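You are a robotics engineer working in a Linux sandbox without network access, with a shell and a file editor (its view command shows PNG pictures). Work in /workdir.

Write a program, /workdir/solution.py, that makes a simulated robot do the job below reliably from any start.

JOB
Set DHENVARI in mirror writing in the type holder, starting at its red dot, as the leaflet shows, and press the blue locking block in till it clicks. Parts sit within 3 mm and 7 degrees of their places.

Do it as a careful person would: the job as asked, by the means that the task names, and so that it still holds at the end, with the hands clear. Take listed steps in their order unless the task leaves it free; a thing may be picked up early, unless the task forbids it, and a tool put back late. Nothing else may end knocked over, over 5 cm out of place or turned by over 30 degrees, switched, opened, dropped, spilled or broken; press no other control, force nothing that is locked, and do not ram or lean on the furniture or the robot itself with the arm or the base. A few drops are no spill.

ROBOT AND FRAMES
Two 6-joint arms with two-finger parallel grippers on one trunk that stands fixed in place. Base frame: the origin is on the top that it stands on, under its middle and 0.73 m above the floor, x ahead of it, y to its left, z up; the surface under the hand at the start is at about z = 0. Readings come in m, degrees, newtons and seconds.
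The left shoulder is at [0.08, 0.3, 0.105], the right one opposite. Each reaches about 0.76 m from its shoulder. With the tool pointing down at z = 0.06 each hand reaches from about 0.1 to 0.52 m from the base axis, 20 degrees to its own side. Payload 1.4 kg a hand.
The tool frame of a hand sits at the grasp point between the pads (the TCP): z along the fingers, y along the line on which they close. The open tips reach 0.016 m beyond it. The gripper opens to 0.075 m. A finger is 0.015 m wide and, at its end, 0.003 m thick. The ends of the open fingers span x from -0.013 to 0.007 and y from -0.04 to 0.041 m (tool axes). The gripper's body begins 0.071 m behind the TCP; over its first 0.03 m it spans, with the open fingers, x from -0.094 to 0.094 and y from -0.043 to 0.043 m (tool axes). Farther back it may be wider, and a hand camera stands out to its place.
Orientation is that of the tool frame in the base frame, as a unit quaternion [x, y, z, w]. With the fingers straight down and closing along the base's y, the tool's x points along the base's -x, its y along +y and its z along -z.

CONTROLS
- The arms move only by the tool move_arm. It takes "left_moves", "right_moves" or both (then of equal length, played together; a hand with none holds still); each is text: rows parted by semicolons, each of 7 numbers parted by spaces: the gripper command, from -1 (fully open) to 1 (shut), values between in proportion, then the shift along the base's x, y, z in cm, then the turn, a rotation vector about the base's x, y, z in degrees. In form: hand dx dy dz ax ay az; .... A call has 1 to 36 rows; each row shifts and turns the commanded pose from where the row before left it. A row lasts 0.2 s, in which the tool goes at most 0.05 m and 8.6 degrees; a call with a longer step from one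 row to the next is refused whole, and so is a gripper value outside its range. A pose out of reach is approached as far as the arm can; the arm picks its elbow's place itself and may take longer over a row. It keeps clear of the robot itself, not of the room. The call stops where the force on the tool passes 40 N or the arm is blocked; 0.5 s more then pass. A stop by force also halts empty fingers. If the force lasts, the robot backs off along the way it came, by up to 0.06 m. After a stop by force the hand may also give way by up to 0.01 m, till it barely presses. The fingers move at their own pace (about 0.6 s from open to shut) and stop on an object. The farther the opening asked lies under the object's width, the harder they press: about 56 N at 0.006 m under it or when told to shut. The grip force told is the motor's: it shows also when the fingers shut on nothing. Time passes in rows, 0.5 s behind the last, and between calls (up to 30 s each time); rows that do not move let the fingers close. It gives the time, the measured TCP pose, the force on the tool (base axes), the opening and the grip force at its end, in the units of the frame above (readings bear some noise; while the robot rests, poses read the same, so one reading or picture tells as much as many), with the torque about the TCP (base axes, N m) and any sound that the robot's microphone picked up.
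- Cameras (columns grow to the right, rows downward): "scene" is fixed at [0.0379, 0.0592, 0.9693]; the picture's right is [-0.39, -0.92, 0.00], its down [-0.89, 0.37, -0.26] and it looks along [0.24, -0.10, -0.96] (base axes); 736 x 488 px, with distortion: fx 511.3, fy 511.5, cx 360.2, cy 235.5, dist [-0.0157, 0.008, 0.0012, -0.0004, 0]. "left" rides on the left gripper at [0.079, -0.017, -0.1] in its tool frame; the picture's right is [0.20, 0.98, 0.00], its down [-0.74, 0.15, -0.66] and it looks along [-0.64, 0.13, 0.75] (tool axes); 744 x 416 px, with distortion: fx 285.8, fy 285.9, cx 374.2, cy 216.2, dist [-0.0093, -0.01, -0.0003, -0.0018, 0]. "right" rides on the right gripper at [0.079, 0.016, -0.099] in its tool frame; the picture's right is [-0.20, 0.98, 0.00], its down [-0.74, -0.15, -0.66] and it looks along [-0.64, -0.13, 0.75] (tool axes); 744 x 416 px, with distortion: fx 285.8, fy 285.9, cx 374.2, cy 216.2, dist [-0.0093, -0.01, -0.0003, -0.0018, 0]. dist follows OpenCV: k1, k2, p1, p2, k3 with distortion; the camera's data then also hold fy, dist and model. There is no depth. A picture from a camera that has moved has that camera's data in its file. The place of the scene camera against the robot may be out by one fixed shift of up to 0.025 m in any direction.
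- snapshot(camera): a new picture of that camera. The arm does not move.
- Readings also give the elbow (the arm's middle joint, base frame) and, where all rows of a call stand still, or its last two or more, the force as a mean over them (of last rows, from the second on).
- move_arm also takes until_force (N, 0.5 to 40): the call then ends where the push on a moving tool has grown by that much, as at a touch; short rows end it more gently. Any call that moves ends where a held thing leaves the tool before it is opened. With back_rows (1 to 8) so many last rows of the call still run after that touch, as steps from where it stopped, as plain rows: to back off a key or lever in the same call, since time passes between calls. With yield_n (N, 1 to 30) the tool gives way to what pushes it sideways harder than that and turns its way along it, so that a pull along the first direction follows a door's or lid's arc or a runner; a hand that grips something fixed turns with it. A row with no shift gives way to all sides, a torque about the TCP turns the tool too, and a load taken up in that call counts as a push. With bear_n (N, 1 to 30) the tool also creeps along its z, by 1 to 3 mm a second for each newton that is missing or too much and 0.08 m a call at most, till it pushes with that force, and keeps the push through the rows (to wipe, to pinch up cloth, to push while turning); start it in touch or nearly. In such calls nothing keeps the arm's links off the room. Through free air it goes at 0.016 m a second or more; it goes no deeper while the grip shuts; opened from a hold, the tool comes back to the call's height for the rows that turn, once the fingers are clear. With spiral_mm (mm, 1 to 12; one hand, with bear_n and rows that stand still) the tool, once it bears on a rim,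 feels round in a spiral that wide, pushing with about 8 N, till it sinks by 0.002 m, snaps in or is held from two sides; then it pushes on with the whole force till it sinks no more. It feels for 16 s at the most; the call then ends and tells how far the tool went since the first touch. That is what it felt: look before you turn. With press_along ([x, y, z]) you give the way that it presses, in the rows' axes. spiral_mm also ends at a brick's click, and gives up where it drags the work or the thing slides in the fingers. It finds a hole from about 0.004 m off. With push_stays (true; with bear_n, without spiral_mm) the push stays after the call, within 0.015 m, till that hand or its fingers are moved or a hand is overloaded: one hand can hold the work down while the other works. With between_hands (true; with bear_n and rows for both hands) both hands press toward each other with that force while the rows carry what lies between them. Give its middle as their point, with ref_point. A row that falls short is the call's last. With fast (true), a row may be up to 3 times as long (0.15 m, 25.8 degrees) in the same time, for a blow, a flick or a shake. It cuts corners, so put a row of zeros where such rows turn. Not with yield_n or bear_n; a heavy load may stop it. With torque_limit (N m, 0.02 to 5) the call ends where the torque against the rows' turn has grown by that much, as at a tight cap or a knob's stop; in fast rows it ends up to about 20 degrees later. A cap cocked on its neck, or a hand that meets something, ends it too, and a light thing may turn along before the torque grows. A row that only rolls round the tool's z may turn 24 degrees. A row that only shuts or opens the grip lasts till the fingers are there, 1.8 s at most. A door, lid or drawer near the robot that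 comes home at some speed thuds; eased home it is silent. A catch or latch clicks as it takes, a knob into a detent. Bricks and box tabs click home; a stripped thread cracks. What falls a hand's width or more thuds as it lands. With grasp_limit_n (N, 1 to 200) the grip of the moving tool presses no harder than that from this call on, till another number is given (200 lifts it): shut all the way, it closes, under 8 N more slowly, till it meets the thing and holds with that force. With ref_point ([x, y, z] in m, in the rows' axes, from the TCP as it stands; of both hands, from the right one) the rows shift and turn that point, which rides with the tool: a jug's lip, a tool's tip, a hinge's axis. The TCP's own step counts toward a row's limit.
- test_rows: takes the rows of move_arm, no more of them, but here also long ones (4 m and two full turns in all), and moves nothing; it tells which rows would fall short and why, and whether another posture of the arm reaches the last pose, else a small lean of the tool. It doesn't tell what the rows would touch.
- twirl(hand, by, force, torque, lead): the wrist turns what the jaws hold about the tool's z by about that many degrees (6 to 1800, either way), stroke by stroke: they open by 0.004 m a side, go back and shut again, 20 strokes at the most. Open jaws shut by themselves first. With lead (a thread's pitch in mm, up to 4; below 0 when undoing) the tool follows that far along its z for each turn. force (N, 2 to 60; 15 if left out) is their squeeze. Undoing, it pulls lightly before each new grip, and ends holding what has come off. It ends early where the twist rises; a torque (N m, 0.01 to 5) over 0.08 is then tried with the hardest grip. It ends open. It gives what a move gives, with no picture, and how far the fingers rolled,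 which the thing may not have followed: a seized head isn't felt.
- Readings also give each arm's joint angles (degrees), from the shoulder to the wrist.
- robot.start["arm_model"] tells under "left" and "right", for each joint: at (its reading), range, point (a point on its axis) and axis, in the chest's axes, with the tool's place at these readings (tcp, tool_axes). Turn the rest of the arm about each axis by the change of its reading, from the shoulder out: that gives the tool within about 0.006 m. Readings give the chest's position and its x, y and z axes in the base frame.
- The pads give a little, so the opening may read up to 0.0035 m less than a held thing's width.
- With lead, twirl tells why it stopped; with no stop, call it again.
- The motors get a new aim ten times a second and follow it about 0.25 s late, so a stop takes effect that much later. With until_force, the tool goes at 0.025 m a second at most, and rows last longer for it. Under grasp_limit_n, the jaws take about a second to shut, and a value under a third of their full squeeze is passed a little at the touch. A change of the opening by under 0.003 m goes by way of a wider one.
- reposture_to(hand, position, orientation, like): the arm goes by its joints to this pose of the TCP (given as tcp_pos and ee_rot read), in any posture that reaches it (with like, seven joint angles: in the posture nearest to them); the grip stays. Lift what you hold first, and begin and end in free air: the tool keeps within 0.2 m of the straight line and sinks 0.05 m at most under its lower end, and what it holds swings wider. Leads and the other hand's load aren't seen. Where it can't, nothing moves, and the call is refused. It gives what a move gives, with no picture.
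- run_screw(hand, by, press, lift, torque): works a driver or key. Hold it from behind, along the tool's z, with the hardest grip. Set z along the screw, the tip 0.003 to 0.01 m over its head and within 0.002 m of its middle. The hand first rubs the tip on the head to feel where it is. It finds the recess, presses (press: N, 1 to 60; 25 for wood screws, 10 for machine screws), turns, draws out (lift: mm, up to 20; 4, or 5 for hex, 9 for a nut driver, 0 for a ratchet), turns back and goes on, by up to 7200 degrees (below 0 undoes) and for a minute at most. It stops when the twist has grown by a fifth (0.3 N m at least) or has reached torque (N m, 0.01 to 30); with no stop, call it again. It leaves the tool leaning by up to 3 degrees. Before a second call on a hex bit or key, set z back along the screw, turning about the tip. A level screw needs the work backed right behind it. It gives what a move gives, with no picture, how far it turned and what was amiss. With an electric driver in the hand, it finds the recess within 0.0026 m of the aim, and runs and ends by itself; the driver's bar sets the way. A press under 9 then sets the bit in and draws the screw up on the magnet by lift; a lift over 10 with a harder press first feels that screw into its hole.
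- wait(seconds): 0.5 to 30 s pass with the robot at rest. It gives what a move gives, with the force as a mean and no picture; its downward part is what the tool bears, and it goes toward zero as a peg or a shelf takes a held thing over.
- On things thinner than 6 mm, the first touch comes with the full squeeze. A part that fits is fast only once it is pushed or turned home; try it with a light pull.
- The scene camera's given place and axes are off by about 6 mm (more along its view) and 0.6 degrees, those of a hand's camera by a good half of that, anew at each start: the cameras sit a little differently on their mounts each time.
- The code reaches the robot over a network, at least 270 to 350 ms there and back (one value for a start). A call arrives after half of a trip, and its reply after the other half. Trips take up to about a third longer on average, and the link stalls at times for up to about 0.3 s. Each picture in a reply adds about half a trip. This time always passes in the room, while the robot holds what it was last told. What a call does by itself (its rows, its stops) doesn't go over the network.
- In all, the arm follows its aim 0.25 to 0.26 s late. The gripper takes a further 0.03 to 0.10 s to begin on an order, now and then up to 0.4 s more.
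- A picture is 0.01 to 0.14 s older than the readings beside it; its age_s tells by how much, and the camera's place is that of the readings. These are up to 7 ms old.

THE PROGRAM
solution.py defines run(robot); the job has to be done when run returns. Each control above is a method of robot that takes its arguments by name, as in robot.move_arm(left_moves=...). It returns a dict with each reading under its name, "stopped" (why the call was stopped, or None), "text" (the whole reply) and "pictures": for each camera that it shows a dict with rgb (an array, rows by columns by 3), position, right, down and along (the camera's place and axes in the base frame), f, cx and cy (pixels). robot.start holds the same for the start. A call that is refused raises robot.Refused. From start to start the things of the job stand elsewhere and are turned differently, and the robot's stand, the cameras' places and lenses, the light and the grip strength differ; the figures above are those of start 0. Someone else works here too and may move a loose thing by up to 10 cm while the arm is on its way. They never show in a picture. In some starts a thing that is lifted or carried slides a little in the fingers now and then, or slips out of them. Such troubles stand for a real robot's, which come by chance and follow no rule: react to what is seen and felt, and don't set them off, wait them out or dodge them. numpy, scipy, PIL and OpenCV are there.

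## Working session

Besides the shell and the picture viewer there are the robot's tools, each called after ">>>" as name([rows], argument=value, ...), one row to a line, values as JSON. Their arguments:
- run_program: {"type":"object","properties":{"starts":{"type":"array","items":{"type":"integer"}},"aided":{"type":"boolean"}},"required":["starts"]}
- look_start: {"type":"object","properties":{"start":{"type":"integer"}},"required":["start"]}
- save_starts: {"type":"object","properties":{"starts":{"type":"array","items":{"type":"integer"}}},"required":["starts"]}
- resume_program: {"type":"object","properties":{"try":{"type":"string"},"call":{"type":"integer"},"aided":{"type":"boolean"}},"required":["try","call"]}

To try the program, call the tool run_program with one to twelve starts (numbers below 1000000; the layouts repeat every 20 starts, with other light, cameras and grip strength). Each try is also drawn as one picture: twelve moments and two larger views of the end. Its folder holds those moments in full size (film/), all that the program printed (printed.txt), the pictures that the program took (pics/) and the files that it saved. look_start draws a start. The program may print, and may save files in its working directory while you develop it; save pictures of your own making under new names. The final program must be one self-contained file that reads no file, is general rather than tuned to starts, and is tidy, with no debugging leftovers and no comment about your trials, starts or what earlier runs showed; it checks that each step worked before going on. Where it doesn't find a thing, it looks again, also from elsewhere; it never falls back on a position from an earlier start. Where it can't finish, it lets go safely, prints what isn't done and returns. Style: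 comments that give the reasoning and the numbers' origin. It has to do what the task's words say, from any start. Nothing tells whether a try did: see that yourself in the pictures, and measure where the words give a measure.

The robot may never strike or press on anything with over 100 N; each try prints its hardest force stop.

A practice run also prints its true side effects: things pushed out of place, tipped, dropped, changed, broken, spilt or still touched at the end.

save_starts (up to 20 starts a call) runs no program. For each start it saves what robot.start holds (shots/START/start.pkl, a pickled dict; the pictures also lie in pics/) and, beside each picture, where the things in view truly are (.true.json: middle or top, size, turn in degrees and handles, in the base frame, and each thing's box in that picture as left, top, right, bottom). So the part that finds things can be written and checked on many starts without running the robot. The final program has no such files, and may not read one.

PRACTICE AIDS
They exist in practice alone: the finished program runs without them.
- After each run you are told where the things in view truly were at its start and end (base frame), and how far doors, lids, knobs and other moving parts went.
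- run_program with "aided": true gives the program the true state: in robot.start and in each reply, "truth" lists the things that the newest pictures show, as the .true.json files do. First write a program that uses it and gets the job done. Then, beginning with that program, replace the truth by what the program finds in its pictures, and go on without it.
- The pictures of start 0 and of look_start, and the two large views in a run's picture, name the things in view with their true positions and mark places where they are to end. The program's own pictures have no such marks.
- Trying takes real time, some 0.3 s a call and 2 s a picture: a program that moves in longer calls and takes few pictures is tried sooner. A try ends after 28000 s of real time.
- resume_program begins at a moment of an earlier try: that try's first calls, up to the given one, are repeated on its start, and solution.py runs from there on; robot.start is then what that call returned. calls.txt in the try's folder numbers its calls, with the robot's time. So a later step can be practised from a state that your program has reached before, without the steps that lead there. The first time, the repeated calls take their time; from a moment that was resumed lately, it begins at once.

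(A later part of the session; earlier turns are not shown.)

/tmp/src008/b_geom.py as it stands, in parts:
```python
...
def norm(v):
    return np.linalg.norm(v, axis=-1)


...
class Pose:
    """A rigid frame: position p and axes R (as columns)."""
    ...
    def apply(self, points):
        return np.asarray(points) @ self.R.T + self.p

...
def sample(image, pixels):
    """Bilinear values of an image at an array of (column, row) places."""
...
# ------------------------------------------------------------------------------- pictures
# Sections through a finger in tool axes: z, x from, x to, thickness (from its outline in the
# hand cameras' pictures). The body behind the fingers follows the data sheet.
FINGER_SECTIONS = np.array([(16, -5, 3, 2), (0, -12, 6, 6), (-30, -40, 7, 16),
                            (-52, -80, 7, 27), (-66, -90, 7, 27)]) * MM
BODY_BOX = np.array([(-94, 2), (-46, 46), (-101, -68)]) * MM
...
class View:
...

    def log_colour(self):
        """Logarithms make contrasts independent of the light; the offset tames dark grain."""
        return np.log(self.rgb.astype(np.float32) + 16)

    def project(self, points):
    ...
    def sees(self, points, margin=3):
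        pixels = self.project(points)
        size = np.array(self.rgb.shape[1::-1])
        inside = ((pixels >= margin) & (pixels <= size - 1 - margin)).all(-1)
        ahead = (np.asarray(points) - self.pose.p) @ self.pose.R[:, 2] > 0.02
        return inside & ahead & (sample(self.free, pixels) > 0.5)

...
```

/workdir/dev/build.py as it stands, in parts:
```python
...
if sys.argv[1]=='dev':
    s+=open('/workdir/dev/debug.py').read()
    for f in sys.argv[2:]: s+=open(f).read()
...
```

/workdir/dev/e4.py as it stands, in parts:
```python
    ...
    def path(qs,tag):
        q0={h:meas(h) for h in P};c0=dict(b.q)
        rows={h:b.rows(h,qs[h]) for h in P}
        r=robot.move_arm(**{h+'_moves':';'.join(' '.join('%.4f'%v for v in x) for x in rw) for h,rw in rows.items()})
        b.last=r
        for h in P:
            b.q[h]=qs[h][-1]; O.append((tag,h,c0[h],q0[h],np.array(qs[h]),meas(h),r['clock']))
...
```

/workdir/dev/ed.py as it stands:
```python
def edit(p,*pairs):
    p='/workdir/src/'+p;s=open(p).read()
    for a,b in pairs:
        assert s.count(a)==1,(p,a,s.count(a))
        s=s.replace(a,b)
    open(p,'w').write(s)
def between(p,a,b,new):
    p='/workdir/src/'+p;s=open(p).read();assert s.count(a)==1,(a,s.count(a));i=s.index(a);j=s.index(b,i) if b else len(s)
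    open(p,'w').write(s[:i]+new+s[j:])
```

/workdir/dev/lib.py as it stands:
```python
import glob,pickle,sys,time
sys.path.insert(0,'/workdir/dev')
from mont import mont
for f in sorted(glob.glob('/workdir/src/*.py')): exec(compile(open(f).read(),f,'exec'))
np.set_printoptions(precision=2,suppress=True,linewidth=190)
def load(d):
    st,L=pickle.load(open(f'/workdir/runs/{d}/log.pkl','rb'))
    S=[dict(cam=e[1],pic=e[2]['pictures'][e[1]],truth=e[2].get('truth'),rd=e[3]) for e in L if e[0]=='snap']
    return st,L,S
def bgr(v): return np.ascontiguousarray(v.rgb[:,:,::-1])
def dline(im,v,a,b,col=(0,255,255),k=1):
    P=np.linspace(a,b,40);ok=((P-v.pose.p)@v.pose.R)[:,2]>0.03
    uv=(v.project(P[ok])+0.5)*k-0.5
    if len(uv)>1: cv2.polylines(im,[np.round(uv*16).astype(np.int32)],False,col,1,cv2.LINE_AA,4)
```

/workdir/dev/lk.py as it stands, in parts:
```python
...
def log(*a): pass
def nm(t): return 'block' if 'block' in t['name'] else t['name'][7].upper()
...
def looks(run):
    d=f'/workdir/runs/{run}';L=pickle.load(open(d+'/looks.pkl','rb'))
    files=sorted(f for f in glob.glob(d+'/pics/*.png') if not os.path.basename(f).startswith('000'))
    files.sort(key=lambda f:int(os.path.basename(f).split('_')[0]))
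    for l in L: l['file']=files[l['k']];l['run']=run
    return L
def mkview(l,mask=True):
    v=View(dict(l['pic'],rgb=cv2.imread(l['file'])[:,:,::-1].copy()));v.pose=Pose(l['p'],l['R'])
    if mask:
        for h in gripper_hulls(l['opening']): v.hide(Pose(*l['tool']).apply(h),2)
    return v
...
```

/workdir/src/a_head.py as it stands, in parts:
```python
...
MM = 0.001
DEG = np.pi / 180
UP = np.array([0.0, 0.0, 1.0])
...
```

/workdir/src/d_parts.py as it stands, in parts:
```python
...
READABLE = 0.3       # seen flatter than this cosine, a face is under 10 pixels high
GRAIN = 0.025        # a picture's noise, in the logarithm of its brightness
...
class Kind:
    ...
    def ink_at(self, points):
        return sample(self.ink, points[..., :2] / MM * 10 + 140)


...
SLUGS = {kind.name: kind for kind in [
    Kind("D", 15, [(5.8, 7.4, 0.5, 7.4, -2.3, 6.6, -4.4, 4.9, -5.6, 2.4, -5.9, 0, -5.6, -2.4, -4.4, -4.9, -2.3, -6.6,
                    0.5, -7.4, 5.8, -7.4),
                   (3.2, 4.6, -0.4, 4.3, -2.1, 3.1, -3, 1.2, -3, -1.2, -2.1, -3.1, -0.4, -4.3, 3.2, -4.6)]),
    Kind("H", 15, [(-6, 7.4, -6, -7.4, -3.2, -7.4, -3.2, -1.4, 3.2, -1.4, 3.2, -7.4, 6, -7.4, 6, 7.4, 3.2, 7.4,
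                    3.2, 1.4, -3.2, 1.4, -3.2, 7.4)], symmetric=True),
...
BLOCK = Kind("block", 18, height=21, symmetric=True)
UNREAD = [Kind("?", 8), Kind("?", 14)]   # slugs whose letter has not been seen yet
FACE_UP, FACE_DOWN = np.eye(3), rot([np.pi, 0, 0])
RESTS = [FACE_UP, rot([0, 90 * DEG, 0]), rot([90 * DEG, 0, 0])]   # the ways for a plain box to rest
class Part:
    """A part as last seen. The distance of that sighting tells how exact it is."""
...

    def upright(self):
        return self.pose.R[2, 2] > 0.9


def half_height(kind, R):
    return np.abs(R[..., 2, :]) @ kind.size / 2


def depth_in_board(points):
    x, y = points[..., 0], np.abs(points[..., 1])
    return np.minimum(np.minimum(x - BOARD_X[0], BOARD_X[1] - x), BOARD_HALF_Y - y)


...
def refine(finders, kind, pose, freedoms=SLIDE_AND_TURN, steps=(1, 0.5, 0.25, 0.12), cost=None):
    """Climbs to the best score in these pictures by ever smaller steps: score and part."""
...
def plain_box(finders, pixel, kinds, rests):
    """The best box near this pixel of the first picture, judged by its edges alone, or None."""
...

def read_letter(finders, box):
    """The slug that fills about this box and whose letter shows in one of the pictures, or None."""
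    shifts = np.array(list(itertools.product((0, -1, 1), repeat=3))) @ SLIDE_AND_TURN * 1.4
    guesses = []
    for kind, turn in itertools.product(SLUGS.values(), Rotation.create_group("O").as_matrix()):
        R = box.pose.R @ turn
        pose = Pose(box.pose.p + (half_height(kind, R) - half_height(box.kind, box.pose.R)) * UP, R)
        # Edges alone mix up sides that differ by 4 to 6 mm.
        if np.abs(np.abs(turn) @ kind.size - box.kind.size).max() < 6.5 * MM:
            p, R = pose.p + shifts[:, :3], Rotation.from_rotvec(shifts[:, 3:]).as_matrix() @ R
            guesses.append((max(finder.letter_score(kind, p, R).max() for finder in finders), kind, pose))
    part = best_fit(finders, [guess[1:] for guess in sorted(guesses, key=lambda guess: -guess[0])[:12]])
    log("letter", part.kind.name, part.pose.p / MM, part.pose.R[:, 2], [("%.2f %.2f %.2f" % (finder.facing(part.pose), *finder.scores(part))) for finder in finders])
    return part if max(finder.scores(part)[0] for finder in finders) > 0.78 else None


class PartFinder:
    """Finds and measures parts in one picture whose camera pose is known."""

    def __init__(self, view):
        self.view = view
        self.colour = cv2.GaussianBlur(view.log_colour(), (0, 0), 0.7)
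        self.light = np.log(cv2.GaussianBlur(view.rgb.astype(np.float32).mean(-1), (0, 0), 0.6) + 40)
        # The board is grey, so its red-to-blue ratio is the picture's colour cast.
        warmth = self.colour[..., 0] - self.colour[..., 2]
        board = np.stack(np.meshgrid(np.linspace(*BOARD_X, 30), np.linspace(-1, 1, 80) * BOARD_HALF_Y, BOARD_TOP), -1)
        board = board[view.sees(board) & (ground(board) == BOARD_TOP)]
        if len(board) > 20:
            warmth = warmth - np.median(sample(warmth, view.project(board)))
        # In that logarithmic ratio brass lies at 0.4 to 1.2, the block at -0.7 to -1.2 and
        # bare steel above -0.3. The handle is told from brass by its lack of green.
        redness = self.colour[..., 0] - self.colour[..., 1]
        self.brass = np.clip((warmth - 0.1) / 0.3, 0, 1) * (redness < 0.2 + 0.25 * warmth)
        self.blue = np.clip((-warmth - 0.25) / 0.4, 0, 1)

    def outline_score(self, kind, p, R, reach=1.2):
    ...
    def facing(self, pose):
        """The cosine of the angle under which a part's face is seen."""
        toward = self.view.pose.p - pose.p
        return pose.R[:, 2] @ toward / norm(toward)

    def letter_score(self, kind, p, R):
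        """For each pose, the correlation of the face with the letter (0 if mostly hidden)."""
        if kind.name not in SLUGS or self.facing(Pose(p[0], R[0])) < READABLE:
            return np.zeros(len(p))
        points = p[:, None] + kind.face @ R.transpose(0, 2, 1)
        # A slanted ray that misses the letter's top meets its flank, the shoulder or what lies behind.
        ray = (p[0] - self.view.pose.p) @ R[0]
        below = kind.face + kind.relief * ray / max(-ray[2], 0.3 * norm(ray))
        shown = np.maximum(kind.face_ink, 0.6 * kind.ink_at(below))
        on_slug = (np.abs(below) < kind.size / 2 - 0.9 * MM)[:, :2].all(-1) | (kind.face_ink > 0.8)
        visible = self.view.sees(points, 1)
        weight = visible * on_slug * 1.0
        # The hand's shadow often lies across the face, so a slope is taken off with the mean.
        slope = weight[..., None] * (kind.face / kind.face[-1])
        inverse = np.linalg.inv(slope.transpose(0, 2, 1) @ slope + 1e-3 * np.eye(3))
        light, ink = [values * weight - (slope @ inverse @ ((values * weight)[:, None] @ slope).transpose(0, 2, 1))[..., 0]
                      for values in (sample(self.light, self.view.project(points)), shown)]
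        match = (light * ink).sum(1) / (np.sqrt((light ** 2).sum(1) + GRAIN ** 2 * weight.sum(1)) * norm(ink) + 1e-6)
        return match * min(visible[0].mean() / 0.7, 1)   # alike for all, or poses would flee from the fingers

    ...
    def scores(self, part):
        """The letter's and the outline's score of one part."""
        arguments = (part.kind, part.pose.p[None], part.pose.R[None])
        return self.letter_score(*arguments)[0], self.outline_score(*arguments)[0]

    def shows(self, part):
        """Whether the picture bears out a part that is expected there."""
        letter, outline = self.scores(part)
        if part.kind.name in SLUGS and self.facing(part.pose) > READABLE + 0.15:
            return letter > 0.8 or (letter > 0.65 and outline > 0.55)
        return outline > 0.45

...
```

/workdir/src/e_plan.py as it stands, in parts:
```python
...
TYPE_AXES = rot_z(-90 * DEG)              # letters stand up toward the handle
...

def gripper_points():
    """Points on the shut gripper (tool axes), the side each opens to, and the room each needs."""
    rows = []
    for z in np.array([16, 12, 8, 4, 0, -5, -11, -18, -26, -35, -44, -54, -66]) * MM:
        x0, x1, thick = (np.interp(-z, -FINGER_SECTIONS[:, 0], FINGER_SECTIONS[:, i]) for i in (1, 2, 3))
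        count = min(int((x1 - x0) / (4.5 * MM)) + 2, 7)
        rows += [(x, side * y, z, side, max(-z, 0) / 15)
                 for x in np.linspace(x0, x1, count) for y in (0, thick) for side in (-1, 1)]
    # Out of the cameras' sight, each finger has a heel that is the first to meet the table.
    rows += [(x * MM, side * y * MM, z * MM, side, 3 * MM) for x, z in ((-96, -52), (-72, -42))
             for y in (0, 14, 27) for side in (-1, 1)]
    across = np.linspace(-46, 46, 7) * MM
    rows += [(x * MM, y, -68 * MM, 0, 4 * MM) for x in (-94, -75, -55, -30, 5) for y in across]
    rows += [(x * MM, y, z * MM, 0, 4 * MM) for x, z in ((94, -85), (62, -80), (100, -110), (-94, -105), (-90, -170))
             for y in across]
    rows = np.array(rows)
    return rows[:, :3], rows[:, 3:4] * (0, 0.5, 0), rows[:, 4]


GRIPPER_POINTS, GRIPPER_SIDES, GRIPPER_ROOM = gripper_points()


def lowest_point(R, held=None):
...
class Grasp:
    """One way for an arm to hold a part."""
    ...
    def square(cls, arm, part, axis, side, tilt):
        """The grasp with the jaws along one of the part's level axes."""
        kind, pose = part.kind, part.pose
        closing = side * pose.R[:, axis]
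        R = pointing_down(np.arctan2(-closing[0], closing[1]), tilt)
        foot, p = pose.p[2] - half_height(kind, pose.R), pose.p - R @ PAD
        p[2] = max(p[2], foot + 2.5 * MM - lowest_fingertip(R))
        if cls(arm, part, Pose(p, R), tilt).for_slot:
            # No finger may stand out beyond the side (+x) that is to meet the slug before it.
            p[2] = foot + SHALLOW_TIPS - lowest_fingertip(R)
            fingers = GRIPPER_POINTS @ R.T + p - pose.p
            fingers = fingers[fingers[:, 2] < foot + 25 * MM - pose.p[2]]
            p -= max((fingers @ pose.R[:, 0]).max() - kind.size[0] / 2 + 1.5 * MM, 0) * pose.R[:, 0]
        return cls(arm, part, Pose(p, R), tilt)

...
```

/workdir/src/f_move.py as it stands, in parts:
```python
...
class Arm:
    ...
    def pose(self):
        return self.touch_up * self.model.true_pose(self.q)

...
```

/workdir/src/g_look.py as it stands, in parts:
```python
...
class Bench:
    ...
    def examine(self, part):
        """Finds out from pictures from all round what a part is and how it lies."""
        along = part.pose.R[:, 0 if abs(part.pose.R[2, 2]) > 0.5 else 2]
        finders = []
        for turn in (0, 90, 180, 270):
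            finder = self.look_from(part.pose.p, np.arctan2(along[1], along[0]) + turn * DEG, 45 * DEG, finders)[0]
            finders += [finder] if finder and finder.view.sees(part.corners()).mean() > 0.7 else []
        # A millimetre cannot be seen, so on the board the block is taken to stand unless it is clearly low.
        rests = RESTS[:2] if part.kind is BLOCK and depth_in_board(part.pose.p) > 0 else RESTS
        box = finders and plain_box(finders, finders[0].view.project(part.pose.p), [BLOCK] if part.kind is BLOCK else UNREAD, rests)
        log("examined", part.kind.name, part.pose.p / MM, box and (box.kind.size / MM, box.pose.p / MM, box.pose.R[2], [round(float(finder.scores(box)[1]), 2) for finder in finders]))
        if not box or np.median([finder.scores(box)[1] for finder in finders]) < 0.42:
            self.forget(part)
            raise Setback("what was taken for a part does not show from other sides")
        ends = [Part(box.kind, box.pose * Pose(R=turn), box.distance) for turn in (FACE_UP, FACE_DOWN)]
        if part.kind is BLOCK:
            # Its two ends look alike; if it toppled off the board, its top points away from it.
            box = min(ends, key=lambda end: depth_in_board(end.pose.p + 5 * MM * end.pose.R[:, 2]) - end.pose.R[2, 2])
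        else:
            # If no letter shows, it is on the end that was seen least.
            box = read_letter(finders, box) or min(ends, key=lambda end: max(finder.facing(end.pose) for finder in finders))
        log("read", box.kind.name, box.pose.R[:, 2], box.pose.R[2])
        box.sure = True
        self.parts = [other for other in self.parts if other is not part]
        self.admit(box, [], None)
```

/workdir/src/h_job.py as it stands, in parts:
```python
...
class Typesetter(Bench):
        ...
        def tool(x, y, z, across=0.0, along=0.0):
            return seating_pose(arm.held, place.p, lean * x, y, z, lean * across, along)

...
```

View /workdir/v/a.png

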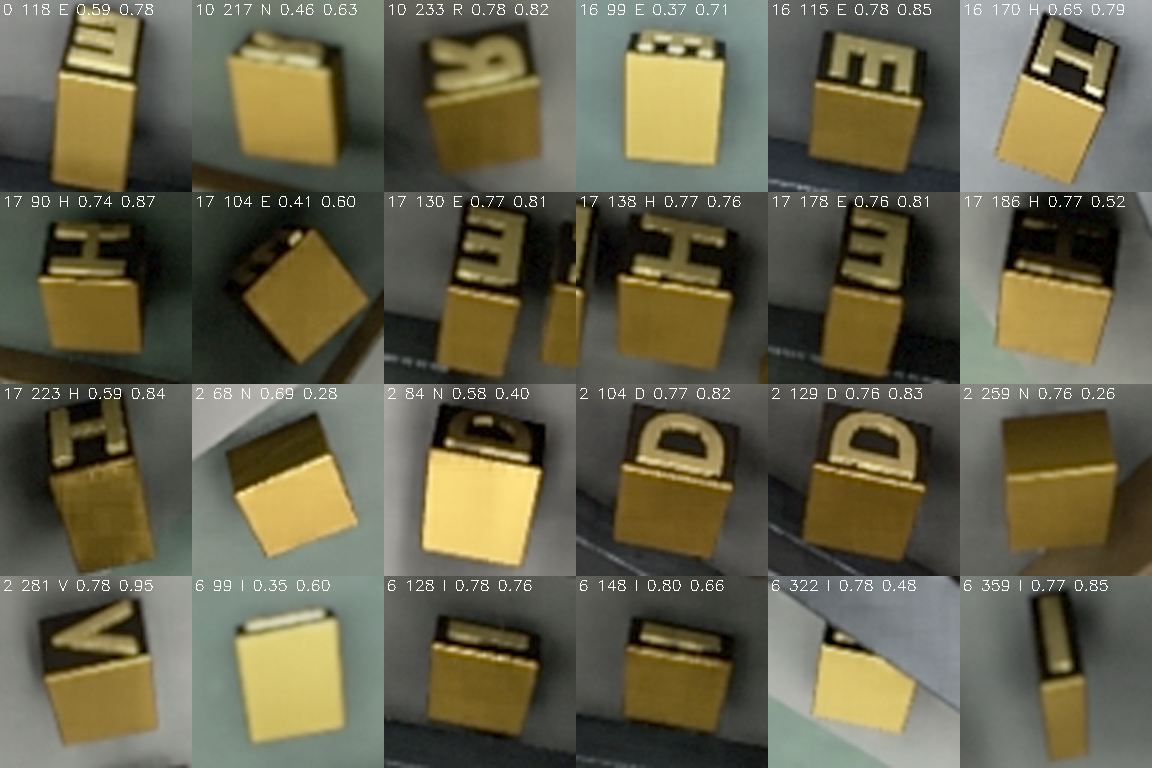

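```bash
cd /workdir; export OMP_NUM_THREADS=1 OPENBLAS_NUM_THREADS=1; cat > dev/ex.py <<'E'
from lk import *
import re
def cases(pattern):
    for f in sorted(glob.glob(f'/workdir/runs/{pattern}/log.txt')):
        run=f.split('/')[-2];L=None
        for line in open(f):
            if '| examined' not in line or 'block' in line or 'None' in line or '0.0, 0.0]' in line: continue
            L=L or looks(run);call=int(line.split('|')[0])
            n=[float(x) for x in re.findall(r'-?\d+\.\d*',line.split('examined')[1])]
            ls=[l for l in L if l['call']<=call][-len(n[12:]):]
            p=np.array(n[:3])*MM
            ts=[t for t in ls[-1]['truth'] if 'slug' in t['name']]
            t=min(ts,key=lambda t:norm(np.array(t['centre'])-ls[-1]['org']-p))
            yield run,call,p,ls,t
if __name__=='__main__':
    out=[]
    for run,call,p,ls,t in cases('009*'):
        F=[PartFinder(mkview(l)) for l in ls]
        box=plain_box(F,F[0].view.project(p),UNREAD,RESTS)
        out.append((run,call,ls,t,box.kind.size[0],box.pose.p,box.pose.R))
        s=''
        for ax in range(3):
            for sg in (1,-1):
                n=sg*np.eye(3)[ax];o=[i for i in range(3) if i!=ax]
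                if (box.pose.R@n)[2]<-0.5: continue
                g=np.linspace(-1,1,13);pts=np.zeros((169,3));pts[:,ax]=sg*(box.kind.size[ax]/2-0.7*MM)
                a,b=np.meshgrid(g,g);pts[:,o[0]]=a.ravel()*(box.kind.size[o[0]]/2-2*MM);pts[:,o[1]]=b.ravel()*(box.kind.size[o[1]]/2-2*MM)
                best=[]
                for f in F:
                    tw=f.view.pose.p-box.pose.p;fa=(box.pose.R@n)@tw/norm(tw)
                    if fa<0.25: continue
                    own=refine([f],box.kind,box.pose,np.eye(6)[:3]*MM,steps=(.5,.25),cost=lambda p,R:0.03*norm(p-box.pose.p)/MM)[1]
                    v=sample(f.light,f.view.project(own.pose.apply(pts)));A=np.c_[np.ones(169),a.ravel(),b.ravel()]
                    best.append((v-A@np.linalg.lstsq(A,v,rcond=None)[0]).std())
                s+=' %s%s:%s'%('+-'[sg<0],'xyz'[ax],','.join('%02d'%(100*x) for x in best))
        print(run[9:],call,nm(t),'tilt',t['tilt'],'z',t['centre'][2],'box',int(box.kind.size[0]*1e3),'up','xyz'[np.argmax(np.abs(box.pose.R[2]))],s,flush=True)
    pickle.dump(out,open('/tmp/ex.pkl','wb'))
E
cd dev; time python ex.py
```

```text
0 104 E tilt 90 z 0.01 box 14 up y  +x:01 -x:09 +y:10,06,08,06 +z:08 -z:29
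0 124 E tilt 90 z 0.022 box 14 up y  +x:03 -x:01 +y:04,04,16,10 +z:26 -z:29
10 219 R tilt 90 z 0.007 box 14 up x  -x:04,05,04,05 +y:12,09 -y:06 +z:02 -z:25
10 239 R tilt 90 z 0.019 box 14 up x  -x:04,03,04,04 +y:08 -y:09 +z:02 -z:28
12 116 H tilt 0 z 0.024 box 14 up z  +x:13 -x:06 +y:11,08 -y: +z:50,44,44,48
12 132 H tilt 0 z 0.024 box 14 up z  +x:06 -x:05 +y:12,09 -y: +z:44,41,46,51
16 101 E tilt 90 z 0.006 box 14 up x  -x:03,04,03,04 +y:04 -y:20 +z:07 -z:35
16 121 E tilt 90 z 0.018 box 14 up x  -x:09,02,05,04 +y:02 -y:16 +z:22 -z:38
16 131 H tilt 180 z 0.024 box 14 up z  +x:21 -x:09 +y:11 -y:22 +z:02,00,02,00
16 151 H tilt 180 z 0.024 box 14 up z  +x:18 -x:14 +y:12 -y:38 +z:02,12,00,00
16 176 H tilt 90 z 0.022 box 14 up y  +x:17 -x:09 +y:02,01,04,01 +z:02 -z:48
17 92 H tilt 90 z 0.008 box 14 up x  -x:12,10,05,04 +y:01 -y:03 +z:00 -z:33
17 110 E tilt 90 z 0.006 box 14 up x  -x:03,06,03,05 +y:19 -y:08 +z:14 -z:17
17 132 E tilt 90 z 0.022 box 14 up y  +x:21 -x:02 +y:06,10,03,04 +z:03 -z:28
17 140 H tilt 90 z 0.02 box 14 up x  -x:14,07,09,06 +y:07 -y:21 +z:01 -z:35
17 180 E tilt 90 z 0.022 box 14 up y  +x:02 -x:01 +y:19,10,03,04 +z:09 -z:28
17 188 H tilt 90 z 0.02 box 14 up x  -x:05,08,10,07 +y:01 -y:04 +z:15 -z:01
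17 209 H tilt 180 z 0.024 box 14 up z  +x:12 -x:12 +y:13 -y:17 +z:04,00,01,02
17 229 H tilt 90 z 0.022 box 14 up y  +x:09 -x:07 +y:07,07,08,03 +z:29 -z:02
2 70 D tilt 90 z 0.007 box 14 up x  -x:03,03,01,07 +y:04 -y:11,04 +z:47 -z:08,03
2 90 D tilt 90 z 0.019 box 14 up x  -x:14,08,09,03 +y:09 -y:03 +z:27,16 -z:01
2 110 D tilt 90 z 0.019 box 14 up x  -x:10,03,13,05 +y:03 -y:02 +z:07 -z:41
2 131 D tilt 90 z 0.019 box 14 up x  -x:10,04,09,03 +y:06 -y:15 +z:20 -z:41
2 265 V tilt 90 z 0.019 box 14 up x  -x:05,07,07,06 +y:02 -y:11 +z:01,08 -z:
2 287 V tilt 90 z 0.019 box 14 up x  -x:05,05,06,06 +y:01 -y:12 +z:06 -z:38
6 105 I tilt 90 z 0.004 box 8 up x  -x:02,05,07,03 +y:13 -y:09 +z:22 -z:08
6 114 H tilt 90 z 0.01 box 14 up y  +x:07 -x:06 +y:03,03,05,04 +z:02 -z:31
6 134 I tilt 90 z 0.016 box 8 up x  -x:05,04,10,12 +y:03 -y:10 +z:05 -z:24
6 154 I tilt 90 z 0.016 box 8 up x  -x:06,05,06,11 +y:04 -y:11 +z:03 -z:28
6 162 H tilt 0 z 0.024 box 14 up z  +x:11 -x:13 +y:11 -y:14 +z:37,39,52,44
6 324 I tilt 90 z 0.016 box 8 up x  -x:03,03,09,05 +y:04 -y:11 +z:15 -z:08
6 345 I tilt 180 z 0.024 box 8 up z  +x:11 -x:04 +y:12 -y:25 +z:03,01,02,02
6 365 I tilt 90 z 0.022 box 8 up y  +x:10 -x:02 +y:03,07,03,01 +z:02 -z:22
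real	1m12.940s
user	1m11.566s
sys	0m0.377s
```

```bash
cd /workdir; export OMP_NUM_THREADS=1 OPENBLAS_NUM_THREADS=1; cat > dev/t22.py <<'E'
from lk import *
C=pickle.load(open('/tmp/ex.pkl','rb'))
def ls(self,kind,p,R,mode):
    if self.facing(Pose(p[0], R[0])) < READABLE: return np.zeros(len(p))
    points = p[:, None] + kind.face @ R.transpose(0, 2, 1)
    ray = (p[0] - self.view.pose.p) @ R[0]
    below = kind.face + kind.relief * ray / max(-ray[2], 0.3 * norm(ray))
    fl=kind.ink_at(below)
    shown = np.maximum(kind.face_ink, (1.1 if mode==2 else 0.6) * fl) 
    on_slug = (np.abs(below) < kind.size / 2 - 0.9 * MM)[:, :2].all(-1) | (kind.face_ink > 0.8)
    if mode in(1,3): on_slug&=fl<kind.face_ink+0.3
    if mode>=2: on_slug&=(kind.face@R[0][2])-(kind.face@R[0][2]).max()<-0.5*MM if abs(R[0][2,2])<.5 else True
    visible = self.view.sees(points, 1)
    weight = visible * on_slug * 1.0
    slope = weight[..., None] * (kind.face / kind.face[-1])
    inverse = np.linalg.inv(slope.transpose(0, 2, 1) @ slope + 1e-3 * np.eye(3))
    light, ink = [values * weight - (slope @ inverse @ ((values * weight)[:, None] @ slope).transpose(0, 2, 1))[..., 0]
                  for values in (sample(self.light, self.view.project(points)), shown)]
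    match = (light * ink).sum(1) / (np.sqrt((light ** 2).sum(1) + GRAIN ** 2 * weight.sum(1)) * norm(ink) + 1e-6)
    return match * min(visible[0].mean() / 0.7, 1)
g=np.array(list(itertools.product((0,-.6,.6,-1.2,1.2,-1.8,1.8),repeat=2)))*MM
for run,call,L,t,w,p,R in C[int(sys.argv[1])::2]:
    F=[PartFinder(mkview(l)) for l in L];bk=UNREAD[int(w>0.01)];s=''
    for mode in (0,1,2,3):
        res=[]
        for kind,turn in itertools.product(SLUGS.values(),Rotation.create_group('O').as_matrix()):
            if np.abs(np.abs(turn)@kind.size-bk.size).max()>3*MM: continue
            Q=R@turn;c=p+(half_height(kind,Q)-half_height(bk,R))*UP
            sc=max(ls(f,kind,c+g@Q[:,:2].T,np.tile(Q,(len(g),1,1)),mode).max() for f in F)
            res.append((sc,kind.name,int(turn[2,2].round())))
        res.sort(reverse=True);b=res[0]
        s+=' | %s%+d %.2f  %.2f %.2f'%(b[1],b[2],b[0],max([r[0] for r in res if r[1]!=b[1] and r[2]==b[2]]+[0]),max([r[0] for r in res if r[2]!=b[2]]+[0]))
    print('%2s %3d %s %3d'%(run[9:],call,nm(t),t['tilt']),s,flush=True)
E
cd dev; (python t22.py 0 >/tmp/a0 & python t22.py 1 >/tmp/a1; wait); sort -n /tmp/a0 /tmp/a1
```

```text
 0 104 E  90  | E-1 0.82  0.56 0.51 | E-1 0.89  0.61 0.53 | E-1 0.87  0.55 0.54 | E-1 0.88  0.59 0.56
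 0 124 E  90  | E-1 0.85  0.59 0.27 | E-1 0.90  0.66 0.31 | E-1 0.93  0.63 0.27 | E-1 0.90  0.62 0.33
 2  70 D  90  | R+1 0.53  0.45 0.36 | D+1 0.61  0.54 0.42 | D+1 0.68  0.61 0.40 | D+1 0.61  0.56 0.49
 2  90 D  90  | D+1 0.63  0.60 0.30 | D+1 0.68  0.63 0.31 | D+1 0.69  0.64 0.35 | D+1 0.67  0.66 0.30
 2 110 D  90  | D-1 0.94  0.85 0.00 | D-1 0.96  0.87 0.00 | D-1 0.97  0.89 0.00 | D-1 0.95  0.89 0.00
 2 131 D  90  | D-1 0.92  0.84 0.46 | D-1 0.95  0.87 0.52 | D-1 0.96  0.88 0.57 | D-1 0.94  0.88 0.54
 2 265 V  90  | H+1 0.53  0.46 0.00 | H+1 0.57  0.46 0.00 | H+1 0.55  0.42 0.00 | H+1 0.60  0.49 0.00
 2 287 V  90  | V-1 0.95  0.84 0.47 | V-1 0.98  0.88 0.49 | V-1 0.96  0.85 0.38 | V-1 0.98  0.94 0.52
 6 105 I  90  | I+1 0.65  0.00 0.11 | I+1 0.69  0.00 0.00 | I+1 0.88  0.00 0.18 | I+1 0.84  0.00 0.00
 6 114 H  90  | H-1 0.90  0.66 0.34 | H-1 0.95  0.71 0.36 | H-1 0.93  0.68 0.34 | H-1 0.94  0.69 0.39
 6 134 I  90  | I-1 0.83  0.00 0.02 | I-1 0.96  0.00 0.15 | I-1 0.88  0.00 0.12 | I-1 0.97  0.00 0.14
 6 154 I  90  | I-1 0.78  0.00 0.38 | I-1 0.92  0.00 0.32 | I-1 0.86  0.00 0.47 | I-1 0.95  0.00 0.34
 6 162 H   0  | H+1 0.97  0.79 0.00 | H+1 0.98  0.84 0.00 | H+1 0.97  0.80 0.00 | H+1 0.98  0.84 0.00
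 6 324 I  90  | I+1 0.54  0.00 0.09 | I+1 0.61  0.00 0.00 | I+1 0.66  0.00 0.25 | I+1 0.73  0.00 0.00
 6 345 I 180  | I+1 0.81  0.00 0.00 | I+1 0.83  0.00 0.00 | I+1 0.84  0.00 0.00 | I+1 0.83  0.00 0.00
 6 365 I  90  | I-1 0.91  0.00 0.00 | I-1 0.94  0.00 0.00 | I-1 0.93  0.00 0.00 | I-1 0.94  0.00 0.00
10 219 R  90  | R-1 0.76  0.68 0.27 | R-1 0.79  0.73 0.27 | R-1 0.77  0.68 0.32 | R-1 0.78  0.73 0.31
10 239 R  90  | R-1 0.90  0.63 0.29 | R-1 0.96  0.65 0.28 | R-1 0.96  0.67 0.27 | R-1 0.96  0.66 0.31
12 116 H   0  | H+1 0.98  0.77 0.00 | H+1 0.99  0.82 0.00 | H+1 0.97  0.78 0.00 | H+1 0.99  0.82 0.00
12 132 H   0  | H+1 0.98  0.77 0.00 | H+1 0.98  0.82 0.00 | H+1 0.97  0.77 0.00 | H+1 0.98  0.82 0.00
16 101 E  90  | E-1 0.87  0.59 0.30 | E-1 0.91  0.65 0.31 | E-1 0.87  0.70 0.42 | E-1 0.92  0.72 0.37
16 121 E  90  | E-1 0.95  0.59 0.37 | E-1 0.98  0.69 0.41 | E-1 0.98  0.66 0.57 | E-1 0.98  0.68 0.47
16 131 H 180  | E+1 0.61  0.57 0.00 | E+1 0.64  0.58 0.00 | E+1 0.63  0.58 0.00 | E+1 0.64  0.58 0.00
16 151 H 180  | E+1 0.58  0.57 0.00 | R+1 0.61  0.60 0.00 | E+1 0.59  0.58 0.00 | R+1 0.61  0.60 0.00
16 176 H  90  | H-1 0.91  0.69 0.29 | H-1 0.94  0.73 0.30 | H-1 0.95  0.68 0.22 | H-1 0.94  0.71 0.25
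17  92 H  90  | H-1 0.78  0.70 0.04 | H-1 0.86  0.77 0.04 | H-1 0.91  0.77 0.09 | H-1 0.86  0.77 0.08
17 110 E  90  | H-1 0.67  0.57 0.57 | H-1 0.67  0.59 0.67 | E+1 0.70  0.53 0.67 | H-1 0.68  0.59 0.68
17 132 E  90  | E-1 0.88  0.56 0.42 | E-1 0.93  0.63 0.43 | E-1 0.92  0.56 0.40 | E-1 0.92  0.60 0.44
17 140 H  90  | H-1 0.91  0.73 0.03 | H-1 0.94  0.79 0.03 | H-1 0.95  0.75 0.00 | H-1 0.94  0.79 0.01
17 180 E  90  | E-1 0.87  0.64 0.18 | E-1 0.95  0.69 0.21 | E-1 0.89  0.65 0.28 | E-1 0.95  0.67 0.23
17 188 H  90  | H+1 0.60  0.58 0.26 | H+1 0.61  0.59 0.26 | H+1 0.66  0.56 0.34 | H+1 0.63  0.60 0.29
17 209 H 180  | E+1 0.58  0.54 0.00 | E+1 0.60  0.56 0.00 | E+1 0.61  0.56 0.00 | E+1 0.60  0.56 0.00
17 229 H  90  | H+1 0.87  0.65 0.28 | H+1 0.91  0.73 0.30 | H+1 0.90  0.64 0.21 | H+1 0.91  0.71 0.25
```

```bash
cd /workdir; export OMP_NUM_THREADS=1 OPENBLAS_NUM_THREADS=1; cp -r src /tmp/src009; grep -n "FINGER_SECTIONS" src/*.py | cut -c1-140; cat dev/ed.py; cat > /tmp/e1.py <<'E'
import sys;sys.path.insert(0,'/workdir/dev')
from ed import *
edit('b_geom.py',('''# Sections through a finger in tool axes: z, x from, x to, thickness (from its outline in the
# hand cameras' pictures). The body behind the fingers follows the data sheet.
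FINGER_SECTIONS = np.array([(16, -5, 3, 2), (0, -12, 6, 6), (-30, -40, 7, 16),
''','''# Sections through a finger in tool axes: z, x from, x to, thickness (from its outline in the
# hand cameras' pictures). The width of its pad and the body behind follow the data sheet.
FINGER_SECTIONS = np.array([(16, -5, 3, 2), (8, -12.5, 4.5, 4), (0, -13.5, 6, 6), (-30, -40, 7, 16),
'''))
edit('e_plan.py',('''            fingers = fingers[fingers[:, 2] < foot + 25 * MM - pose.p[2]]
            p -= max((fingers @ pose.R[:, 0]).max() - kind.size[0] / 2 + 1.5 * MM, 0) * pose.R[:, 0]
''','''            fingers = fingers[fingers[:, 2] < foot + 24.5 * MM - pose.p[2]] @ pose.R[:, 0]
            beyond = fingers.max() - kind.size[0] / 2 + (2 if kind is BLOCK else 0.5) * MM
            p -= np.clip(beyond, 0, kind.size[0] / 2 + 2 * MM) * pose.R[:, 0]   # but the pads must stay on it
'''))
E
python /tmp/e1.py; cat > dev/t23.py <<'E'
from lk import *
for kind in (SLUGS['I'],SLUGS['E'],SLUGS['H'],BLOCK):
    part=Part(kind,Pose((0,0,kind.size[2]/2),TYPE_AXES));s=''
    for side in (1,-1):
      for tilt in (-27,-14,0,14,27):
        g=Grasp.square(None,part,1,side,tilt*DEG)
        zz,xx=np.meshgrid(np.arange(-5,16,.25)*MM,np.arange(-20,10,.25)*MM)
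        ins=(xx>np.interp(-zz,-FINGER_SECTIONS[:,0],FINGER_SECTIONS[:,1]))&(xx<np.interp(-zz,-FINGER_SECTIONS[:,0],FINGER_SECTIONS[:,2]))
        P=g.tool.apply(np.c_[xx[ins],0*xx[ins],zz[ins]]);on=(np.abs(P[:,1])<kind.size[0]/2)&(P[:,2]<kind.size[2]-kind.relief)
        s+=' %s%d:o%.1f a%d'%('R' if g.tool.R[1,0]>0 else 'A',tilt,g.tool.p[1]/MM,on.sum()/16)
    print(kind.name,s)
E
cd dev; python t23.py
```

```text
src/b_geom.py:79:FINGER_SECTIONS = np.array([(16, -5, 3, 2), (0, -12, 6, 6), (-30, -40, 7, 16),
src/b_geom.py:86:    fingers = [np.array([(x, side * (opening / 2 + y), z) for z, x0, x1, thick in FINGER_SECTIONS
src/e_plan.py:17:        x0, x1, thick = (np.interp(-z, -FINGER_SECTIONS[:, 0], FINGER_SECTIONS[:, i]) for i in (1, 2, 3))
def edit(p,*pairs):
    p='/workdir/src/'+p;s=open(p).read()
    for a,b in pairs:
        assert s.count(a)==1,(p,a,s.count(a))
        s=s.replace(a,b)
    open(p,'w').write(s)
def between(p,a,b,new):
    p='/workdir/src/'+p;s=open(p).read();assert s.count(a)==1,(a,s.count(a));i=s.index(a);j=s.index(b,i) if b else len(s)
    open(p,'w').write(s[:i]+new+s[j:])
I  R-27:o9.7 a49 R-14:o7.9 a54 R0:o7.5 a52 R14:o5.3 a54 R27:o3.3 a59 A-27:o-0.6 a35 A-14:o0.6 a43 A0:o1.0 a64 A14:o3.3 a61 A27:o6.4 a52
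E  R-27:o7.2 a86 R-14:o5.4 a96 R0:o6.5 a88 R14:o5.6 a80 R27:o5.8 a72 A-27:o-3.1 a76 A-14:o-1.9 a84 A0:o-1.5 a107 A14:o0.8 a102 A27:o3.9 a95
H  R-27:o6.2 a93 R-14:o4.4 a102 R0:o5.5 a107 R14:o4.6 a98 R27:o5.0 a88 A-27:o-4.1 a89 A-14:o-2.9 a97 A0:o-1.5 a113 A14:o0.7 a109 A27:o2.9 a110
block  R-27:o6.2 a70 R-14:o4.4 a78 R0:o5.5 a94 R14:o4.6 a84 R27:o5.0 a78 A-27:o-4.1 a70 A-14:o-2.9 a78 A0:o-1.5 a94 A14:o0.7 a93 A27:o2.9 a96
```

```bash
cd /workdir; export OMP_NUM_THREADS=1 OPENBLAS_NUM_THREADS=1; cat > /tmp/e1.py <<'E'
import sys;sys.path.insert(0,'/workdir/dev')
from ed import *
edit('e_plan.py',('''            fingers = GRIPPER_POINTS @ R.T + p - pose.p
''','''            fingers = PAD_OUTLINE @ R.T + p - pose.p
'''),
('''def gripper_points():
    """Points on the shut gripper (tool axes), the side each opens to, and the room each needs."""
    rows = []
    for z in np.array([16, 12, 8, 4, 0, -5, -11, -18, -26, -35, -44, -54, -66]) * MM:
        x0, x1, thick = (np.interp(-z, -FINGER_SECTIONS[:, 0], FINGER_SECTIONS[:, i]) for i in (1, 2, 3))
''','''def finger_section(z):
    return [np.interp(-z, -FINGER_SECTIONS[:, 0], column) for column in FINGER_SECTIONS.T[1:]]


def gripper_points():
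    """Points on the shut gripper (tool axes), the side each opens to, and the room each needs."""
    rows = []
    for z in np.array([16, 12, 8, 4, 0, -5, -11, -18, -26, -35, -44, -54, -66]) * MM:
        x0, x1, thick = finger_section(z)
'''),
('''GRIPPER_POINTS, GRIPPER_SIDES, GRIPPER_ROOM = gripper_points()
''','''GRIPPER_POINTS, GRIPPER_SIDES, GRIPPER_ROOM = gripper_points()
PAD_OUTLINE = np.array([(x, 0, z) for z in np.arange(-15, 17) * MM for x in finger_section(z)[:2]])
'''))
E
python /tmp/e1.py; cd dev; python t23.py; grep -n "def pointing_down" -A6 ../src/*.py
```

```text
I  R-27:o10.1 a45 R-14:o9.6 a40 R0:o7.5 a52 R14:o5.3 a54 R27:o3.3 a59 A-27:o0.6 a25 A-14:o0.6 a43 A0:o1.6 a59 A14:o3.3 a61 A27:o6.4 a52
E  R-27:o7.6 a85 R-14:o7.4 a83 R0:o6.9 a86 R14:o6.0 a77 R27:o5.8 a72 A-27:o-1.9 a67 A-14:o-1.9 a84 A0:o-0.9 a104 A14:o0.8 a102 A27:o3.9 a95
H  R-27:o6.6 a92 R-14:o6.4 a97 R0:o5.9 a105 R14:o5.0 a95 R27:o6.8 a72 A-27:o-2.9 a81 A-14:o-2.9 a97 A0:o-1.5 a113 A14:o0.7 a109 A27:o2.9 a110
block  R-27:o6.6 a70 R-14:o6.4 a78 R0:o5.9 a92 R14:o5.0 a82 R27:o7.5 a59 A-27:o-2.9 a68 A-14:o-2.9 a78 A0:o-1.5 a94 A14:o0.7 a93 A27:o2.9 a96
../src/b_geom.py:58:def pointing_down(yaw, tilt=0.0):
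../src/b_geom.py-59-    """Tool axes: fingers down, the camera on the side opposite to yaw, raised by tilt."""
../src/b_geom.py-60-    return rot_z(yaw) @ np.diag([-1.0, 1.0, -1.0]) @ rot([0, tilt, 0])
../src/b_geom.py-61-
../src/b_geom.py-62-
../src/b_geom.py-63-def corners(size):
../src/b_geom.py-64-    return np.array(list(itertools.product((-0.5, 0.5), repeat=3))) * size
```

```bash
cd /workdir; export OMP_NUM_THREADS=1 OPENBLAS_NUM_THREADS=1; cat > /tmp/e1.py <<'E'
import sys;sys.path.insert(0,'/workdir/dev')
from ed import *
edit('b_geom.py',('(8, -12.5, 4.5, 4)','(10, -12.5, 4, 3.5)'),
('''    def log_colour(self):
        """Logarithms make contrasts independent of the light; the offset tames dark grain."""
        return np.log(self.rgb.astype(np.float32) + 16)
''','''    def log_colour(self, offset=16):
        """Logarithms make contrasts independent of the light; the offset tames dark grain."""
        return np.log(self.rgb.astype(np.float32) + offset)
'''))
edit('d_parts.py',
('''        self.blue = np.clip((-warmth - 0.25) / 0.4, 0, 1)
''','''        # In the hand's shadow the block is nearly black, and only a smaller offset keeps its hue.
        red, green, blue = np.moveaxis(cv2.GaussianBlur(view.log_colour(4), (0, 0), 0.9), -1, 0)
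        self.blue = np.clip((np.maximum(-warmth, np.minimum(blue - red, 2 * (blue - green)) + cast - 0.15) - 0.25) / 0.4, 0, 1)
'''),
('''        if len(board) > 20:
            warmth = warmth - np.median(sample(warmth, view.project(board)))
''','''        cast = np.median(sample(warmth, view.project(board))) if len(board) > 20 else 0
        warmth -= cast
'''),
('''        shown = np.maximum(kind.face_ink, 0.6 * kind.ink_at(below))
        on_slug = (np.abs(below) < kind.size / 2 - 0.9 * MM)[:, :2].all(-1) | (kind.face_ink > 0.8)
''','''        flank = kind.ink_at(below)
        shown = np.maximum(kind.face_ink, 0.6 * flank)
        on_slug = (np.abs(below) < kind.size / 2 - 0.9 * MM)[:, :2].all(-1) | (kind.face_ink > 0.8)
        if R[0, 2, 2] < 0.5:   # the flanks of a lying letter catch the light from above, and are left out
            on_slug &= flank < kind.face_ink + 0.3
'''),
('''        if part.kind.name in SLUGS and self.facing(part.pose) > READABLE + 0.15:
''','''        if part.kind.name in SLUGS and part.upright() and self.facing(part.pose) > READABLE + 0.15:
'''))
between('d_parts.py','def read_letter(','class PartFinder','''def read_letter(finders, box):
    """The slug that fills about this box: a letter if one shows, else an unread one with its likelier end as face."""
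    # Each picture's pose is a millimetre or two off, so the letter may be that far from its place.
    shifts = np.array(list(itertools.product(np.arange(-3, 4) * 0.6 * MM, repeat=2)))
    guesses = []
    for kind, turn in itertools.product(SLUGS.values(), Rotation.create_group("O").as_matrix()):
        R = box.pose.R @ turn
        pose = Pose(box.pose.p + (half_height(kind, R) - half_height(box.kind, box.pose.R)) * UP, R)
        # Edges alone mix up sides that differ by 4 to 6 mm.
        if np.abs(np.abs(turn) @ kind.size - box.kind.size).max() < 6.5 * MM:
            p, R = pose.p + shifts @ R[:, :2].T, np.tile(R, (len(shifts), 1, 1))
            match = max(finder.letter_score(kind, p, R).max() for finder in finders)
            guesses.append((match - 0.08 * (kind.name == "I"), Part(kind, pose, box.distance)))   # a glint is like an I
    match, part = max(guesses, key=lambda guess: guess[0])
    log("letter", part.kind.name, round(match, 2), part.pose.p / MM, part.pose.R[:, 2], [("%.2f %.2f %.2f" % (finder.facing(part.pose), *finder.scores(part))) for finder in finders])
    if match > 0.8:   # plain faces reach 0.7 with what they mirror
        return refine(finders, part.kind, part.pose)[1] if part.upright() else part

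    def likelihood(end):
        # A standing slug's top is seen well, so if that is blank the letter is below.
        best = max(match for match, guess in guesses if guess.pose.R[:, 2] @ end.pose.R[:, 2] > 0.9)
        return best + 0.8 * (1 - max(READABLE, *(finder.facing(end.pose) for finder in finders))) - end.upright()

    return max(box.both_ways(), key=likelihood)


''')
edit('d_parts.py',('''    def upright(self):
        return self.pose.R[2, 2] > 0.9
''','''    def upright(self):
        return self.pose.R[2, 2] > 0.9

    def both_ways(self):
        return [Part(self.kind, self.pose * Pose(R=turn), self.distance) for turn in (FACE_UP, FACE_DOWN)]
'''))
between('g_look.py','        ends = [Part(box.kind','        log("read"','''        if part.kind is BLOCK:
            # Its two ends look alike; if it toppled off the board, its top points away from it.
            box = min(box.both_ways(), key=lambda end: depth_in_board(end.pose.apply(5 * MM * UP)) - end.pose.R[2, 2])
        else:
            box = read_letter(finders, box)
''')
E
python /tmp/e1.py; cat > dev/t22.py <<'E'
from lk import *
C=pickle.load(open('/tmp/ex.pkl','rb'))
import lib
out=[]
lib.log=lambda *a:out.append(a)
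for run,call,L,t,w,p,R in C[int(sys.argv[1])::2]:
    F=[PartFinder(mkview(l)) for l in L];bk=UNREAD[int(w>0.01)]
    t0=time.time();q=read_letter(F,Part(bk,Pose(p,R),0.1))
    print('%2s %3d %s %3d'%(run[9:],call,nm(t),t['tilt']),q.kind.name,'%+d'%round(q.pose.R[:,2]@R[:,2]),out[-1][1:3],((q.pose.p+L[0]['org']-t['centre'])/MM).round(1),'%.1fs'%(time.time()-t0),flush=True)
E
cd dev; (python t22.py 0 >/tmp/a0 & python t22.py 1 >/tmp/a1; wait); sort -n /tmp/a0 /tmp/a1 | sed 's/np.float64//'
```

```text
 0 104 E  90 E -1 ('E', (0.89)) [ 1.3  0.5 -0. ] 1.2s
 0 124 E  90 E -1 ('E', (0.91)) [ 1.1  0.4 -0. ] 1.6s
 2  70 D  90 ? +1 ('D', (0.62)) [-0.  -0.3  0. ] 1.3s
 2  90 D  90 ? +1 ('D', (0.68)) [0.1 0.6 0. ] 1.0s
 2 110 D  90 D -1 ('D', (0.96)) [0.5 0.9 0.5] 1.2s
 2 131 D  90 D -1 ('D', (0.95)) [1.4 0.4 0.5] 0.9s
 2 265 V  90 ? +1 ('H', (0.57)) [-0.6  1.1  0. ] 1.2s
 2 287 V  90 V -1 ('V', (0.98)) [-0.6  1.6 -0. ] 0.9s
 6 105 I  90 ? +1 ('R', (0.79)) [ 0.1 -0.3  0. ] 0.3s
 6 114 H  90 H -1 ('H', (0.95)) [ 1.4 -0.3 -0. ] 1.2s
 6 134 I  90 I -1 ('I', (0.88)) [ 0.8 -0.4  0. ] 0.4s
 6 154 I  90 I -1 ('I', (0.85)) [ 1.  -0.6  0. ] 0.3s
 6 162 H   0 H +1 ('H', (0.97)) [ 0.3 -0.2 -0. ] 1.6s
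 6 324 I  90 ? +1 ('I', (0.58)) [0.2 0.9 0. ] 0.3s
 6 345 I 180 ? -1 ('I', (0.73)) [-0.5  0.8 -0. ] 0.5s
 6 365 I  90 I -1 ('I', (0.86)) [ 0.1 -0.9 -0. ] 0.5s
10 219 R  90 ? -1 ('I', (0.79)) [ 2.1 -0.7  0. ] 0.9s
10 239 R  90 R -1 ('R', (0.96)) [ 1.5  1.  -0. ] 1.2s
12 116 H   0 H +1 ('H', (0.98)) [ 0.1 -0.3 -0. ] 1.8s
12 132 H   0 H +1 ('H', (0.98)) [-0.  -0.7 -0. ] 2.0s
16 101 E  90 E -1 ('E', (0.9)) [0.9 0.3 0.5] 1.5s
16 121 E  90 E -1 ('E', (0.98)) [ 1.2 -0.5  0.5] 0.9s
16 131 H 180 ? -1 ('R', (0.65)) [ 0.  -0.5 -0. ] 1.4s
16 151 H 180 ? -1 ('R', (0.66)) [ 0.1  0.1 -0. ] 1.5s
16 176 H  90 H -1 ('H', (0.95)) [ 1.  -1.8 -0. ] 1.2s
17  92 H  90 H -1 ('H', (0.86)) [ 1.1  0.6 -0.5] 0.9s
17 110 E  90 ? +1 ('H', (0.67)) [0.1 0.9 1. ] 0.9s
17 132 E  90 E -1 ('E', (0.93)) [ 1.3  0.7 -0. ] 1.9s
17 140 H  90 H -1 ('H', (0.94)) [ 0.8  0.  -0.5] 1.1s
17 180 E  90 E -1 ('E', (0.95)) [ 0.5  1.  -0. ] 1.4s
17 188 H  90 ? +1 ('H', (0.61)) [ 0.2  0.6 -1. ] 1.0s
17 209 H 180 ? -1 ('E', (0.58)) [-0.  -0.6 -0. ] 1.4s
17 229 H  90 H +1 ('H', (0.91)) [ 0.3 -0.4 -0. ] 1.3s
```

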